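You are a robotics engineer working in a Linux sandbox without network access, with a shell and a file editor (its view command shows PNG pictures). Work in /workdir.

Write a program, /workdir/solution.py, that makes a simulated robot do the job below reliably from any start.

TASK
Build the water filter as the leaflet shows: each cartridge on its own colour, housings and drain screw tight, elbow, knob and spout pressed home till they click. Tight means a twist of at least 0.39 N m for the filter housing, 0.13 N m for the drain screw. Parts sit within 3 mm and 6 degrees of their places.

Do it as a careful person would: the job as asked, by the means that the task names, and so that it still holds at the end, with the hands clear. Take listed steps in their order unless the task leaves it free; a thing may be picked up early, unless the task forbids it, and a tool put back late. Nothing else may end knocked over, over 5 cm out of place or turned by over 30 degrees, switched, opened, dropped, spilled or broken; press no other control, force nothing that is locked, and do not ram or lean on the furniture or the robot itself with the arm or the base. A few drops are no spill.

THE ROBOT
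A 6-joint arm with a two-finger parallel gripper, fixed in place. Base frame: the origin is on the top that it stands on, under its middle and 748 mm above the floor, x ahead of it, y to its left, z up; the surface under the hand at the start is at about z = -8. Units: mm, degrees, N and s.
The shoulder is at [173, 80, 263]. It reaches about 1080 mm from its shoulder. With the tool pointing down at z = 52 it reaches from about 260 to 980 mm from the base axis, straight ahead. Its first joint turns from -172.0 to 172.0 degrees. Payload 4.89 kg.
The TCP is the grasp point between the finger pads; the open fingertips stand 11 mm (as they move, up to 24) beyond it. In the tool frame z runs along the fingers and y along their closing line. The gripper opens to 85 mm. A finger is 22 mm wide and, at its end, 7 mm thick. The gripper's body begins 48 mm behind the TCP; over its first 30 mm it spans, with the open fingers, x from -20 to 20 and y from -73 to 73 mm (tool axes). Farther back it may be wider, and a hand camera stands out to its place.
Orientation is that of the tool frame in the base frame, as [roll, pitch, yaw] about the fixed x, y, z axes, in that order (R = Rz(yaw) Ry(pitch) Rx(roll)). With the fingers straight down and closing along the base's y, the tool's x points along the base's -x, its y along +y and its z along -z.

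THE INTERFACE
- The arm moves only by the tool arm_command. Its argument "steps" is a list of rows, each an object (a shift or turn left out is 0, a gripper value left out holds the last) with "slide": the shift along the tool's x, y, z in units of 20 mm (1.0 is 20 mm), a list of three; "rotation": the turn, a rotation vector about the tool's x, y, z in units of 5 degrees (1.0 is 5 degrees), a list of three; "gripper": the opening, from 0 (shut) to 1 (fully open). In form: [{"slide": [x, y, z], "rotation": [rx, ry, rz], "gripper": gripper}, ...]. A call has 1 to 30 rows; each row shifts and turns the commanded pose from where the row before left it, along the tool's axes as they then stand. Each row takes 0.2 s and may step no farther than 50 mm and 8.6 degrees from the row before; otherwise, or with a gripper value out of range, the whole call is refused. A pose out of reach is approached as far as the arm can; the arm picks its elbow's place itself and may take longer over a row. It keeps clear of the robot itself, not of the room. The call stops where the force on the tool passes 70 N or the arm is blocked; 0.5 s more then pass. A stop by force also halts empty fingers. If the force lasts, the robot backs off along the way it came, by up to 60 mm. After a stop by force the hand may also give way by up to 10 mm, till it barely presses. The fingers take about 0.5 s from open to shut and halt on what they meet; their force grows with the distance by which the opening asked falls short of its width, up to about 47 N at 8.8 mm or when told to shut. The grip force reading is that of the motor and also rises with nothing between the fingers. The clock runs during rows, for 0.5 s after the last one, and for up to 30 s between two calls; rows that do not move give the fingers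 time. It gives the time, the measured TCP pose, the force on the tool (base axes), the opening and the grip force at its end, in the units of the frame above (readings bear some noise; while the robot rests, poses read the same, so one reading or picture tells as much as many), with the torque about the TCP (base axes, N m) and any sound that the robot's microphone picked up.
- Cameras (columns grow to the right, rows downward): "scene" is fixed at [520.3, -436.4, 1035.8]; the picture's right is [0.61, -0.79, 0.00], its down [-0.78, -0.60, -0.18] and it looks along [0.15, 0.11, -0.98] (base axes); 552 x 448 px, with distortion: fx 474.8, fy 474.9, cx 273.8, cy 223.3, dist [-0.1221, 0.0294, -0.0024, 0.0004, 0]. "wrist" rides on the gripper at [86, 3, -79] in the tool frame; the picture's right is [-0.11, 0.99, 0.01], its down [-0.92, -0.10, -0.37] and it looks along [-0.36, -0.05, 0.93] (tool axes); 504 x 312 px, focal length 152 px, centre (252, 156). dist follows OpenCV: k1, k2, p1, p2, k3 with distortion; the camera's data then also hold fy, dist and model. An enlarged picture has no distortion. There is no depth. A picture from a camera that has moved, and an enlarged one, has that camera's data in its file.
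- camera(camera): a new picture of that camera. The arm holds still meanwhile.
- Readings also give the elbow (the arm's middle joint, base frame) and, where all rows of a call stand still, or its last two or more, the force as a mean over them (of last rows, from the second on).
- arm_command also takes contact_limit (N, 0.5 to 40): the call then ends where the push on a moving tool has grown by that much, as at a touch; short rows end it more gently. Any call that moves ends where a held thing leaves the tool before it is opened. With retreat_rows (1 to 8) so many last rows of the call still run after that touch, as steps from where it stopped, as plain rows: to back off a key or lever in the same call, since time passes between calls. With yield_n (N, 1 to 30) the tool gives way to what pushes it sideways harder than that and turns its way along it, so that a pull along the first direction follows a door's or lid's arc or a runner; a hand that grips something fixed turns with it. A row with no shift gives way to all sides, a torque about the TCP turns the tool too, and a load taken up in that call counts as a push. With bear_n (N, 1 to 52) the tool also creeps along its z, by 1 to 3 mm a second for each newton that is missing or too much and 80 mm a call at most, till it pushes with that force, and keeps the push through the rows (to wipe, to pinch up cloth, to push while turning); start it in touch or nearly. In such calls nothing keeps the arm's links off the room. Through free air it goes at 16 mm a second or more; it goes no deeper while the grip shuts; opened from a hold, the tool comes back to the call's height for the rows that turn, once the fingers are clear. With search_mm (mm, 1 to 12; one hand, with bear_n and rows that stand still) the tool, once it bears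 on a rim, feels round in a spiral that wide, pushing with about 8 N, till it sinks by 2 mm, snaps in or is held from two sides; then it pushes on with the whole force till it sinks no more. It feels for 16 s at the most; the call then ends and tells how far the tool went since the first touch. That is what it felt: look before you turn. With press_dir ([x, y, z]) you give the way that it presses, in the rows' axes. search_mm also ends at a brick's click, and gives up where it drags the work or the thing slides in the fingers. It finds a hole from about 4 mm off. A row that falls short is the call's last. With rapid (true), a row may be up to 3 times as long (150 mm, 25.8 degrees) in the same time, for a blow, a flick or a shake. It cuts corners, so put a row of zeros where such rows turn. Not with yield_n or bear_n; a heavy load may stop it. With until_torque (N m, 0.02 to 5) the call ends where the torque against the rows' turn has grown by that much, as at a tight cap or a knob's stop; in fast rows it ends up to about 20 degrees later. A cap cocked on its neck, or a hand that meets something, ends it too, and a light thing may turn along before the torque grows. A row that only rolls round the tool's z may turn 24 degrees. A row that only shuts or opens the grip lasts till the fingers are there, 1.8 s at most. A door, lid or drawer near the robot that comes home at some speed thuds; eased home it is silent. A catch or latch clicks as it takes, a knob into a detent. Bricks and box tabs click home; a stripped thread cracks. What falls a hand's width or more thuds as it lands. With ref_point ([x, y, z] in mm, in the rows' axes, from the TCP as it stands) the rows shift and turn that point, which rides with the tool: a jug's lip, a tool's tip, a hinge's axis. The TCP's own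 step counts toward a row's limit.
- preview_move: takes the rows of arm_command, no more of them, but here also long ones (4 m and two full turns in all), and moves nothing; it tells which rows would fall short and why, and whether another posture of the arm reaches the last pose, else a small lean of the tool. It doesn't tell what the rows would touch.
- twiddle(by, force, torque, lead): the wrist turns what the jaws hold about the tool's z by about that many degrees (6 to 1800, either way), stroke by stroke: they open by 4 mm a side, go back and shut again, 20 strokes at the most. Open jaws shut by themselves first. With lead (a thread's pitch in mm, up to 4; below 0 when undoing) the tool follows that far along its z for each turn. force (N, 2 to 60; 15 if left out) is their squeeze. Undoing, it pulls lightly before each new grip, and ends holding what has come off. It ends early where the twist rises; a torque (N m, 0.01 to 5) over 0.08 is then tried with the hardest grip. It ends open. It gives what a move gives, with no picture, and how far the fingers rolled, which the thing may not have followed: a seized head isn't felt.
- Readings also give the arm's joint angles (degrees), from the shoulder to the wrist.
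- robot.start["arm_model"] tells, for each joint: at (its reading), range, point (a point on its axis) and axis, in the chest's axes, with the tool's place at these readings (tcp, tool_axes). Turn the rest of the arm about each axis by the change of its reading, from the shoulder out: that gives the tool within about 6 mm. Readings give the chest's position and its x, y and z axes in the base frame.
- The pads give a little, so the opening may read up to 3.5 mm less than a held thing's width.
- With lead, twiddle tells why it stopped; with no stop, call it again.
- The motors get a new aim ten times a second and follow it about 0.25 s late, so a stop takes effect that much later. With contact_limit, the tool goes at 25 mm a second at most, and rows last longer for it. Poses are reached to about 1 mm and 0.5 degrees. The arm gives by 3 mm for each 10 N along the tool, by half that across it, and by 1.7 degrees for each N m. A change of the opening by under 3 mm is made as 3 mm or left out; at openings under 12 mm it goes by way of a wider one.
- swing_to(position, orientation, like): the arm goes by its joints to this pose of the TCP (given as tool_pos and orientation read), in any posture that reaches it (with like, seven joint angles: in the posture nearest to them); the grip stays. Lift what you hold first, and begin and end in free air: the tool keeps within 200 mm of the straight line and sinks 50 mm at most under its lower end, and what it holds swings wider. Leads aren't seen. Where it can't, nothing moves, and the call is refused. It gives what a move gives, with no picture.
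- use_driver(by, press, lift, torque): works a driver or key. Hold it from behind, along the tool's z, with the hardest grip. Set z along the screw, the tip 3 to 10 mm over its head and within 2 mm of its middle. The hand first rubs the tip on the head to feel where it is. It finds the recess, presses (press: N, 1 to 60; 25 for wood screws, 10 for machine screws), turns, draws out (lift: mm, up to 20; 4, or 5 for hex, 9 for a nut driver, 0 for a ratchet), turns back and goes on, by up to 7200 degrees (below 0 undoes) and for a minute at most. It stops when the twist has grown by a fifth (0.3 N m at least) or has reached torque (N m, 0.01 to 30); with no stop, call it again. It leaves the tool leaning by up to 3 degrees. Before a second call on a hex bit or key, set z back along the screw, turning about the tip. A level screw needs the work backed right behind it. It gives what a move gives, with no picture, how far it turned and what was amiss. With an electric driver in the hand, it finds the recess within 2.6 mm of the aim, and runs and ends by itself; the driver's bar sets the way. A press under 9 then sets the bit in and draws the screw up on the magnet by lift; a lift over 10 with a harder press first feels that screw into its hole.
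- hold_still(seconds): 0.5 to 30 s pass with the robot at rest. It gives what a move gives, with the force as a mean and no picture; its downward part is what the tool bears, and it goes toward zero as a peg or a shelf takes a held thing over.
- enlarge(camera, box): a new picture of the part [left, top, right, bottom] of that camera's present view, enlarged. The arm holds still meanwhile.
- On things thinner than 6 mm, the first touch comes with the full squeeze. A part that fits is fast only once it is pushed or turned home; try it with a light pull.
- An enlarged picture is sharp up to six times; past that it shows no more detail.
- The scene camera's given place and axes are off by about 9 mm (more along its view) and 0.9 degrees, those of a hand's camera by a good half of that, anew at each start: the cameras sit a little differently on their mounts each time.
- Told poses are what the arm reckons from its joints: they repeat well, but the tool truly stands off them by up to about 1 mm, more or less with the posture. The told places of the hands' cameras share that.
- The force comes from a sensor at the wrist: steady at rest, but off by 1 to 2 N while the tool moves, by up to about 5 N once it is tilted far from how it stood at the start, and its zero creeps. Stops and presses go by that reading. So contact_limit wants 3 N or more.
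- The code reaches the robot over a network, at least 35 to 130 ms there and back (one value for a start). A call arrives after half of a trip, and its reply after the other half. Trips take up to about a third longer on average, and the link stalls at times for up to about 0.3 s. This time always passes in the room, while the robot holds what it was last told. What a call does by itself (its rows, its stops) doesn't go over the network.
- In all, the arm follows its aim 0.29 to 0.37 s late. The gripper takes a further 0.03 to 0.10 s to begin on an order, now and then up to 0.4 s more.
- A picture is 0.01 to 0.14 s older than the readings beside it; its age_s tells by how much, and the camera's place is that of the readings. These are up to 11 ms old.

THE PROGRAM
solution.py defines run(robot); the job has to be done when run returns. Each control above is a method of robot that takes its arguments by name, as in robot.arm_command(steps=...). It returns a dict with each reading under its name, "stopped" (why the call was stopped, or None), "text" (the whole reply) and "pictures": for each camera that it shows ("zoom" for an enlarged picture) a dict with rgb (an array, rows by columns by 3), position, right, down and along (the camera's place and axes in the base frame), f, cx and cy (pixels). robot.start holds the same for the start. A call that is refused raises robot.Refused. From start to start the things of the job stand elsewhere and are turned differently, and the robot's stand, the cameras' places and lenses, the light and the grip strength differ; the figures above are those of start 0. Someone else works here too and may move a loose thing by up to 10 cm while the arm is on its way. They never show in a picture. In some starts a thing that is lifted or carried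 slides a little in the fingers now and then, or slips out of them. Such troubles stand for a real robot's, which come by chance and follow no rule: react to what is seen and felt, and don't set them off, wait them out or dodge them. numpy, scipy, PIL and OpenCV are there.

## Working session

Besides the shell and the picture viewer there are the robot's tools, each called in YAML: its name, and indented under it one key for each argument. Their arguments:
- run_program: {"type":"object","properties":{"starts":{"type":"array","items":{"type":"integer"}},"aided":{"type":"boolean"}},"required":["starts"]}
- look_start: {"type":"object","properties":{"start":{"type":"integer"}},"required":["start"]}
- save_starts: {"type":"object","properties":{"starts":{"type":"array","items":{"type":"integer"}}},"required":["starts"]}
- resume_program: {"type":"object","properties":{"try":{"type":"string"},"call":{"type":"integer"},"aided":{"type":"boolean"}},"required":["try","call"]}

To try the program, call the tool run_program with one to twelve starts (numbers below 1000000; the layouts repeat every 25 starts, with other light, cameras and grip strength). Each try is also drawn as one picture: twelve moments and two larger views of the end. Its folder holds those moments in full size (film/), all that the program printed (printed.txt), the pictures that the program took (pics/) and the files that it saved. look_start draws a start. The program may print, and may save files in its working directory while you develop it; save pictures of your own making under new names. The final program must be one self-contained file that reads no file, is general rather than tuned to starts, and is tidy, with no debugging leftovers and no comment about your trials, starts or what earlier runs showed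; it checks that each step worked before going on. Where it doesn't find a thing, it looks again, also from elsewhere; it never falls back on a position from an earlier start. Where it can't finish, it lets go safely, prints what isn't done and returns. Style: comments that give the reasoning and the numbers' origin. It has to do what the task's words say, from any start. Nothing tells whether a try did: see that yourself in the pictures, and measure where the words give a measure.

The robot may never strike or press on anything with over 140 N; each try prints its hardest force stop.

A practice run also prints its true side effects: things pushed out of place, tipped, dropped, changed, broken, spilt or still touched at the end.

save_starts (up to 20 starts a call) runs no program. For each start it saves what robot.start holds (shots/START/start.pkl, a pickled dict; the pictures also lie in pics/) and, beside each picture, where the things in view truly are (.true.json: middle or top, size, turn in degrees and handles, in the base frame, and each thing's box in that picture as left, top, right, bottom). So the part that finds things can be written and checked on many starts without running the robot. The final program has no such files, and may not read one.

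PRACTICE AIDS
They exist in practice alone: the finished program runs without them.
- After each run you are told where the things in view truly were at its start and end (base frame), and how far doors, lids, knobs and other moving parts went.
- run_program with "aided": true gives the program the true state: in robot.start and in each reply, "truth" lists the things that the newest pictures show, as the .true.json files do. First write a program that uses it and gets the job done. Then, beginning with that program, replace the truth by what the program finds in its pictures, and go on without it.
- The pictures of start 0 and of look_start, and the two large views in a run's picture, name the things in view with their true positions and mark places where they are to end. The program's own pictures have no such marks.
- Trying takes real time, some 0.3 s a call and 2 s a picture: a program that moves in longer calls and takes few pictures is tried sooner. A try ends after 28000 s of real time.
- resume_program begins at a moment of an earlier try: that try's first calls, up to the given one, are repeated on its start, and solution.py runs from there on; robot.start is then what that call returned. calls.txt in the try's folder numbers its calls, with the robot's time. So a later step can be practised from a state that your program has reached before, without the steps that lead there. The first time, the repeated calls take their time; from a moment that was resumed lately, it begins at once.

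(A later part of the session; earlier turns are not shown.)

View /workdir/tmp/m1.png

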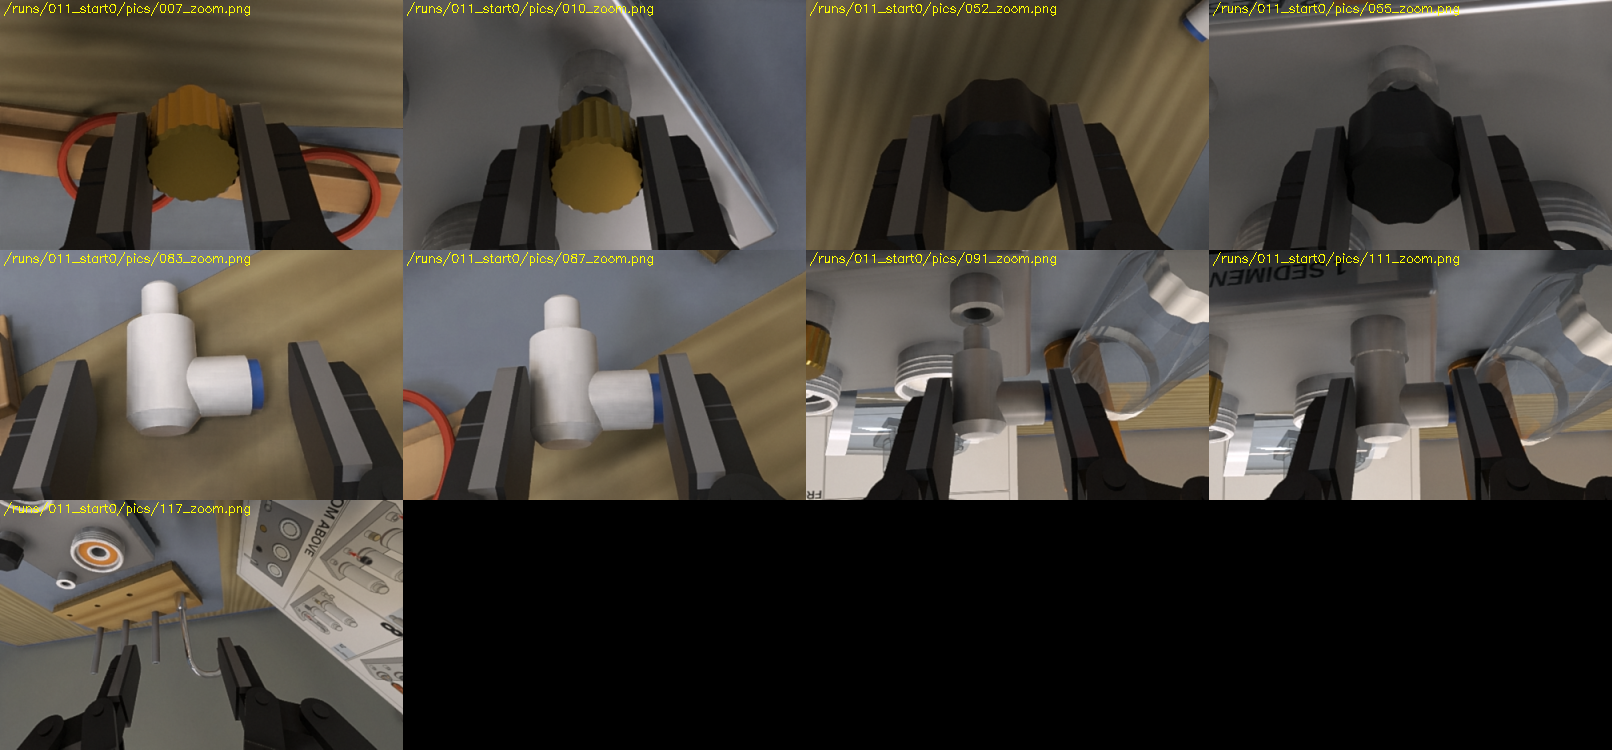

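```bash
cd /workdir && ls -la . src exp tmp | head -120
```

```text
.:
total 92
drwxr-xr-x  9 agent agent  4096 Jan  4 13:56 .
drwxr-xr-x 22 root  root   4096 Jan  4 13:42 ..
-rw-r--r--  1 agent agent   374 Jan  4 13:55 build.py
drwxr-xr-x  2 agent agent  4096 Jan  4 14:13 exp
-rwxr-xr-x  1 agent agent   246 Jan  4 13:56 last.sh
-rw-r--r--  1 agent agent   735 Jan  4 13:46 montage.py
drwxr-xr-x  2 agent agent  4096 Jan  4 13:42 pics
drwxr-xr-x 11 agent agent  4096 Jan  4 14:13 runs
drwxr-xr-x 32 agent agent  4096 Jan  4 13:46 shots
-rw-r--r--  1 agent agent 15745 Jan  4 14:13 sol.py
-rw-r--r--  1 agent agent 22438 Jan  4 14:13 solution.py
drwxr-xr-x  2 agent agent  4096 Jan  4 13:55 src
drwxr-xr-x  3 agent agent  4096 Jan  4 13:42 start0
drwxr-xr-x  2 agent agent  4096 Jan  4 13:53 tmp

exp:
total 68
drwxr-xr-x 2 agent agent 4096 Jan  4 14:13 .
drwxr-xr-x 9 agent agent 4096 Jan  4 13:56 ..
-rw-r--r-- 1 agent agent  292 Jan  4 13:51 c1.py
-rw-r--r-- 1 agent agent 1907 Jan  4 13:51 c2.py
-rw-r--r-- 1 agent agent  872 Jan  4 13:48 e1.py
-rw-r--r-- 1 agent agent 1715 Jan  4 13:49 e2.py
-rw-r--r-- 1 agent agent  709 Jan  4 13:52 e3.py
-rw-r--r-- 1 agent agent 1453 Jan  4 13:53 e4.py
-rw-r--r-- 1 agent agent 1597 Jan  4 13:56 e5.py
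-rw-r--r-- 1 agent agent  648 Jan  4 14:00 e6.py
-rw-r--r-- 1 agent agent 3100 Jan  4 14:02 e7.py
-rw-r--r-- 1 agent agent 3044 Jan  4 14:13 e8.py
-rw-r--r-- 1 agent agent 3843 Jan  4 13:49 lib0.py
-rw-r--r-- 1 agent agent 3646 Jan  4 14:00 lib1.py
-rw-r--r-- 1 agent agent 2058 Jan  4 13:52 m1.py
-rw-r--r-- 1 agent agent 2397 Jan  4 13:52 m2.py
-rw-r--r-- 1 agent agent 2384 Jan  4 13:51 v0.py

src:
total 24
drwxr-xr-x 2 agent agent 4096 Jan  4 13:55 .
drwxr-xr-x 9 agent agent 4096 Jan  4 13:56 ..
-rw-r--r-- 1 agent agent 7682 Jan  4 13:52 a_geometry.py
-rw-r--r-- 1 agent agent 8063 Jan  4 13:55 b_arm.py

tmp:
total 2172
drwxr-xr-x 2 agent agent    4096 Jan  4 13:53 .
drwxr-xr-x 9 agent agent    4096 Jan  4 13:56 ..
-rw-r--r-- 1 agent agent     280 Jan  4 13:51 fix0.npy
-rw-r--r-- 1 agent agent 1077401 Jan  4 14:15 m1.png
-rw-r--r-- 1 agent agent 1122564 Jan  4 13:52 m2.png
-rw-r--r-- 1 agent agent     475 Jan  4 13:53 t.py
```

```bash
cd /workdir && cat src/a_geometry.py src/b_arm.py build.py
```

```text
import itertools

import cv2
import numpy as np
from scipy import ndimage
from scipy.optimize import least_squares
from scipy.spatial.transform import Rotation

# --------------------------------------------------------------------------------------------------
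# Geometry. Lengths are in mm and angles in degrees throughout.
# --------------------------------------------------------------------------------------------------

EX, EY, UP = np.eye(3)


def unit(v):
    v = np.asarray(v, float)
    return v / np.maximum(np.linalg.norm(v, axis=-1, keepdims=True), 1e-9)


def dist(a, b):
    return float(np.linalg.norm(np.subtract(a, b)))


def turn(vector):
    """The rotation matrix of a rotation vector."""
    return cv2.Rodrigues(np.radians(np.asarray(vector, float)))[0]


def turn_vector(matrix):
    return np.degrees(Rotation.from_matrix(matrix).as_rotvec())


def level(angle):
    """The level unit vector with that heading."""
    return np.array([np.cos(np.radians(angle)), np.sin(np.radians(angle)), 0.0])


def heading(v):
    return float(np.degrees(np.arctan2(v[1], v[0])))


def wrap(angle):
    return (angle + 180.0) % 360.0 - 180.0


def angle_between(a, b):
    return float(np.degrees(np.arccos(np.clip(unit(a) @ unit(b), -1, 1))))


def swing_onto(a, b):
    """The least rotation that takes direction a to direction b."""
    return turn(unit(np.cross(a, b)) * angle_between(a, b))


def across(axis):
    """Two unit vectors square to the axis and to each other."""
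    u = unit(np.cross(axis, EX if abs(axis[0]) < 0.9 else EY))
    return u, np.cross(axis, u)


class Pose:
    """A frame: its origin p, and its axes as the columns of R."""

    def __init__(self, p=(0, 0, 0), R=np.eye(3)):
        self.p, self.R = np.array(p, float), np.array(R, float)
        self.x, self.y, self.z = self.R.T

    def __matmul__(self, other):
        if isinstance(other, Pose):
            return Pose(self @ other.p, self.R @ other.R)
        return np.asarray(other) @ self.R.T + self.p

    def inverse(self):
        return Pose(-self.R.T @ self.p, self.R.T)

    def local(self, points):
        return (np.asarray(points) - self.p) @ self.R

    def shifted(self, by):
        return Pose(self.p + by, self.R)

    def turned(self, matrix, about=None):
        about = self.p if about is None else about
        return Pose(about + matrix @ (self.p - about), matrix @ self.R)

    def toward(self, other, share):
        return Pose(self.p + share * (other.p - self.p),
                    self.R @ turn(share * turn_vector(self.R.T @ other.R)))

    def angle_to(self, other):
        return float(np.degrees(np.arccos(np.clip((np.sum(self.R * other.R) - 1) / 2, -1, 1))))


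class Rod:
    """A cylinder or cone from a to b, which may have a bore. rims: which of its ends show a line."""

    def __init__(self, a, b, radius, end_radius=None, bore=0.0, rims=(0, 1)):
        self.a, self.b = (v * UP if np.isscalar(v) else np.array(v, float) for v in (a, b))
        self.radii = np.array([radius, radius if end_radius is None else end_radius], float)
        self.bore, self.rims = bore, rims
        self.length, self.axis = dist(self.a, self.b), unit(self.b - self.a)
        self.middle = (self.a + self.b) / 2
        self.reach = float(np.hypot(self.length / 2, self.radii.max()))

    def placed(self, pose, scale=1.0):
        return Rod(pose @ (self.a * scale), pose @ (self.b * scale), *self.radii * scale,
                   self.bore * scale, self.rims)

    def distance(self, points):
        """How far the points are from the solid; below zero inside it."""
        d = points - self.a
        t = d @ self.axis
        r = np.sqrt(np.maximum(np.einsum('...i,...i', d, d) - t * t, 0))
        radial = r - self.radii[0] - np.diff(self.radii) * np.clip(t / self.length, 0, 1)
        if self.bore:
            radial = np.maximum(radial, self.bore - r)
        axial = np.abs(t - self.length / 2) - self.length / 2
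        return (np.hypot(np.maximum(radial, 0), np.maximum(axial, 0))
                + np.minimum(np.maximum(radial, axial), 0))

    def circle(self, share, radius, spacing):
        """Points round the axis at that share of the length, and their outward directions."""
        u, v = across(self.axis)
        angles = np.linspace(0, 2 * np.pi, max(6, int(2 * np.pi * radius / spacing)), endpoint=False)
        out = np.outer(np.cos(angles), u) + np.outer(np.sin(angles), v)
        return self.a + share * (self.b - self.a) + radius * out, out

    def lines(self, eye, spacing):
        """Points and tangents of its rims and of its two flanks as seen from the eye."""
        for end in self.rims:
            for radius in filter(None, (self.radii[end], self.bore)):
                points, out = self.circle(end, radius, spacing)
                yield points, np.cross(self.axis, out)
        height = (eye - self.a) @ self.axis
        aside = eye - self.a - height * self.axis
        slope = (self.radii[1] - self.radii[0]) / self.length
        cosine = (self.radii[0] + slope * height) / max(np.linalg.norm(aside), 1e-6)
        if abs(cosine) < 1:
            # A foreshortened flank gets fewer points, so that it counts as much as it shows.
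            shown = self.length * np.linalg.norm(aside) / dist(eye, self.a)
            count = max(1, round(shown / spacing))
            shares = (np.arange(count)[:, None] + 0.5) / count
            for sine in np.sqrt(1 - cosine ** 2) * np.array([-1, 1]):
                out = cosine * unit(aside) + sine * np.cross(self.axis, unit(aside))
                first, last = self.a + self.radii[0] * out, self.b + self.radii[1] * out
                yield first + shares * (last - first), np.tile(unit(last - first), (count, 1))

    def skin(self, spacing):
        """Points spread over its mantle and its end faces."""
        shares = np.linspace(0, 1, int(self.length / spacing) + 2)
        rings = [(share, np.interp(share, (0, 1), self.radii)) for share in shares]
        rings += [(end, radius) for end in self.rims
                  for radius in np.arange(self.radii[end] - spacing, self.bore, -spacing)]
        return np.concatenate([self.circle(*ring, spacing)[0] for ring in rings])


class Box:
    """A box between two corners that are given in a frame."""

    def __init__(self, pose, low, high):
        self.pose = Pose(pose @ (np.add(low, high) / 2), pose.R)
        self.half = np.abs(np.subtract(high, low)) / 2
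        self.middle, self.reach = self.pose.p, float(np.linalg.norm(self.half))

    def distance(self, points):
        d = np.abs(self.pose.local(points)) - self.half
        return np.linalg.norm(np.maximum(d, 0), axis=-1) + np.minimum(d.max(axis=-1), 0)


class Shape:
    """A part's solid, made of rods, in the part's own frame."""

    def __init__(self, rods, scale=1.0):
        self.rods = [rod.placed(Pose(), scale) for rod in rods]

    def distance(self, points):
        return np.min([rod.distance(points) for rod in self.rods], axis=0)

    def in_sight(self, points, eye):
        """Which points of its surface the part doesn't hide itself."""
        steps = np.r_[0, np.geomspace(1, 120, 20)]
        rays = points[:, None] + unit(eye - points)[:, None] * steps[:, None]
        return self.distance(rays).min(axis=1) > -0.15

    def outline(self, eye, spacing):
        lines = [line for rod in self.rods for line in rod.lines(eye, spacing)]
        points, tangents = (np.concatenate(column) for column in zip(*lines))
        seen = self.in_sight(points, eye)
        return points[seen], tangents[seen]

    def skin(self, spacing):
        return np.concatenate([rod.skin(spacing) for rod in self.rods])


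# --------------------------------------------------------------------------------------------------
# The arm: kinematics, its bulk, and moves along a list of poses.
# --------------------------------------------------------------------------------------------------

FULL_OPENING = 85.0
PAD_LENGTH, PAD_WIDTH = 37.0, 22.0


class Trouble(Exception):
    """A step didn't work out; the caller looks again and tries anew."""


def tool_axes(azimuth, tilt=0.0):
    """Jaws level, the camera toward azimuth; a tilt above 0 points the fingers that way too."""
    x = level(azimuth)
    return np.column_stack([x, np.cross(-UP, x), -UP]) @ turn(EY * tilt)


def tip_length(opening):
    """How far the fingertips stand beyond the TCP: 11 mm open and 24 shut, on links of 57 mm."""
    return float(np.sqrt(57.0 ** 2 - (opening / 2 - 5.5) ** 2) - 32.7)


def beads(a, b, radius, spacing=None):
    """A row of spheres (x, y, z, radius) from a to b."""
    count = int(dist(a, b) / (spacing or radius)) + 2
    return np.c_[np.linspace(a, b, count), np.full(count, radius)]


class Kinematics:
    """Closed-form kinematics of the elbow-up posture that the arm starts in."""

    def __init__(self, start):
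        model = start['arm_model']
        points, side = np.array(model['point']), np.array(model['axis'][1])
        self.origin = points[0] + start['chest position']
        self.upper, self.fore = dist(points[0], points[3]), dist(points[3], points[4])
        self.shoulder_offset, self.fore_offset, self.offset = (points[[1, 4, 5]] - points[0]) @ side
        to_tcp = np.array(model['tcp']) - points[5]
        self.link, self.hand = (abs(to_tcp @ model['axis'][joint]) for joint in (5, 6))
        # The third of the seven listed joints is a dummy. The limits keep the arm off its stops
        # and off its singular postures: the straight elbow and the aligned wrist.
        self.low, self.high = np.delete(np.array(model['range']), 2, axis=0).T + [[4], [-4]]
        self.low[2], self.low[4], self.high[4] = 14.0, 22.0, 158.0

    def joints(self, pose):
        """The joint angles for a pose of the TCP, or None where it is out of reach."""
        centre = pose.p - self.hand * pose.z - self.origin
        radius = np.hypot(*centre[:2])
        if radius < 1.2 * self.offset:
            return None
        q1 = heading(centre) - np.degrees(np.arcsin(self.offset / radius))
        out, side = level(q1), level(q1 + 90)
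        pitch = np.arctan2(-pose.z @ out, -pose.z[2])
        link = np.cos(pitch) * out - np.sin(pitch) * UP
        u, z = (centre - self.link * link) @ np.c_[out, UP]
        cosine = (u * u + z * z - self.upper ** 2 - self.fore ** 2) / (2 * self.upper * self.fore)
        if abs(cosine) > 1:
            return None
        q3 = np.arccos(cosine)
        q2 = np.arctan2(u, z) - np.arctan2(self.fore * np.sin(q3), self.upper + self.fore * cosine)
        q5 = np.arccos(np.clip(pose.z @ side, -1, 1))
        q6 = np.arctan2(pose.y @ link, -pose.x @ link)
        q = np.r_[q1, np.degrees([q2, q3, q2 + q3 - pitch, q5, q6])]
        return q if np.all((q >= self.low) & (q <= self.high)) else None

    def chain(self, q):
        """The elbow, the three points of the wrist, and the pose of the TCP."""
        out, side = level(q[0]), level(q[0] + 90)
        a, b, pitch = np.radians([q[1], q[1] + q[2], q[1] + q[2] - q[3]])
        elbow = self.origin + self.fore_offset * side + self.upper * (np.sin(a) * out + np.cos(a) * UP)
        first = elbow + self.fore * (np.sin(b) * out + np.cos(b) * UP)
        second = first + (self.offset - self.fore_offset) * side
        link = np.cos(pitch) * out - np.sin(pitch) * UP
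        third = second + self.link * link
        z = turn(-link * q[4]) @ side
        R = np.column_stack([-link, np.cross(link, z), z]) @ turn(UP * q[5])
        return (elbow, first, second, third), Pose(third + self.hand * z, R)

    def spheres(self, q):
        """Forearm and wrist as spheres; each wrist housing juts out behind its joint."""
        (elbow, first, second, third), pose = self.chain(q)
        return np.concatenate([beads(elbow, first, 48),
                               beads(first - 20 * unit(second - first), second, 48, 30),
                               beads(second - 25 * unit(third - second), third, 48, 30),
                               beads(third - 25 * pose.z, third, 48, 30)])


def hand_spheres(opening, lens):
    """The hand as spheres in the tool frame, as measured in pictures of it from two sides."""
    half, tip = opening / 2, tip_length(opening)
    finger = [beads((x, half + 3.5, tip - 3.5), (x, half + 3.5, tip - 36), 3.8, 5) for x in (-7.5, 0, 7.5)]
    finger += [beads((0, half + 8, tip - 13), (0, half + 8, tip - 40), 7)]
    for x in (-7, 7):
        finger += [beads((x, half + 9, tip - 47), (x, half + 26, tip - 50), 8.5),
                   beads((x, half + 26, tip - 50), (x, 58 + opening / 10, -68 - opening / 4), 8.5),
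                   beads((1.6 * x, half + 9, tip - 47), (1.6 * x, 13, -80), 8)]
    finger = np.concatenate(finger)
    camera = lens.p - 16 * lens.z
    return np.concatenate([
        finger, finger * (1, -1, 1, 1),
        beads((0, -12, -70), (0, 12, -70), 22, 12), beads((0, -24, -88), (0, 24, -88), 23, 16),
        beads((0, 0, -128), (0, 0, -220), 42, 20), beads((-38, 0, -102), (-38, 0, -110), 26),
        beads(camera - 5 * lens.x, camera + 5 * lens.x, 22), beads(camera, (38, 0, -122), 14)])


class Arm:
    """Moves the robot and keeps its latest readings."""

    def __init__(self, robot):
        self.robot = robot
        self.kinematics = Kinematics(robot.start)
        self.heard = ''
        self.note(robot.start)
        # Rows add up from the commanded pose, which under load is not the measured one.
        self.aim = self.pose

    def note(self, reply):
        self.pose = Pose(reply['tool_pos'],
                         Rotation.from_euler('xyz', reply['orientation'], degrees=True).as_matrix())
        self.q = np.delete(np.array(reply['joint angles'], float), 2)
        self.force = np.array(reply['contact_force'], float)
        self.torque = np.array(reply['wrist_torque'], float)
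        self.opening, self.squeeze = reply['grip_width'], reply['grasp_force']
        self.stopped = reply['stopped']
        self.heard += str(reply.get('sound', ''))

    def command(self, rows, **options):
        self.note(self.robot.arm_command(steps=rows, **options))

    def unloaded(self):
        """In free air the tool is where it was told to be."""
        self.aim = self.pose

    def follow(self, poses, step=40.0, swing=7.0, **options):
        """Go straight from pose to pose, by at most step and swing a row. False if stopped."""
        way = [self.aim]
        for pose in poses:
            start = way[-1]
            count = max(1, int(np.ceil(max(dist(start.p, pose.p) / step, start.angle_to(pose) / swing))))
            way += [start.toward(pose, (k + 1) / count) for k in range(count)]
        for first in range(0, len(way) - 1, 30):
            leg = way[first:first + 31]
            self.command([{'slide': (a.local(b.p) / 20).tolist(),
                           'rotation': (turn_vector(a.R.T @ b.R) / 5).tolist()}
                          for a, b in zip(leg, leg[1:])], **options)
            self.aim = leg[-1]
            if self.stopped:
                # A stop leaves the commanded pose on the path, as far along as the tool got.
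                fine = [a.toward(b, share) for a, b in zip(leg, leg[1:]) for share in np.linspace(0, 1, 21)]
                self.aim = min(fine, key=lambda at: dist(at.p, self.pose.p) + at.angle_to(self.pose))
                return False
        return True

    def shift(self, by, **options):
        return self.follow([self.aim.shifted(by)], **options)

    def grip(self, opening):
        self.command([{'gripper': float(np.clip(opening / FULL_OPENING, 0, 1))}, {}, {}])

    def rest(self):
        """Stand still for a moment: only then do force and torque read true."""
        self.command([{}, {}])


import sys,glob
src=''.join(open(f).read() for f in sorted(glob.glob('/workdir/src/*.py')))
for f in sys.argv[1:]: src+='\n'+(open(f).read() if f.endswith('.py') else f)+'\n'
open('/workdir/solution.py','w').write(src.rstrip()+'\n')
open('/workdir/sol.py','w').write(''.join(open(f).read() for f in sorted(glob.glob('/workdir/src/*.py'))))
compile(src,'solution.py','exec')
```

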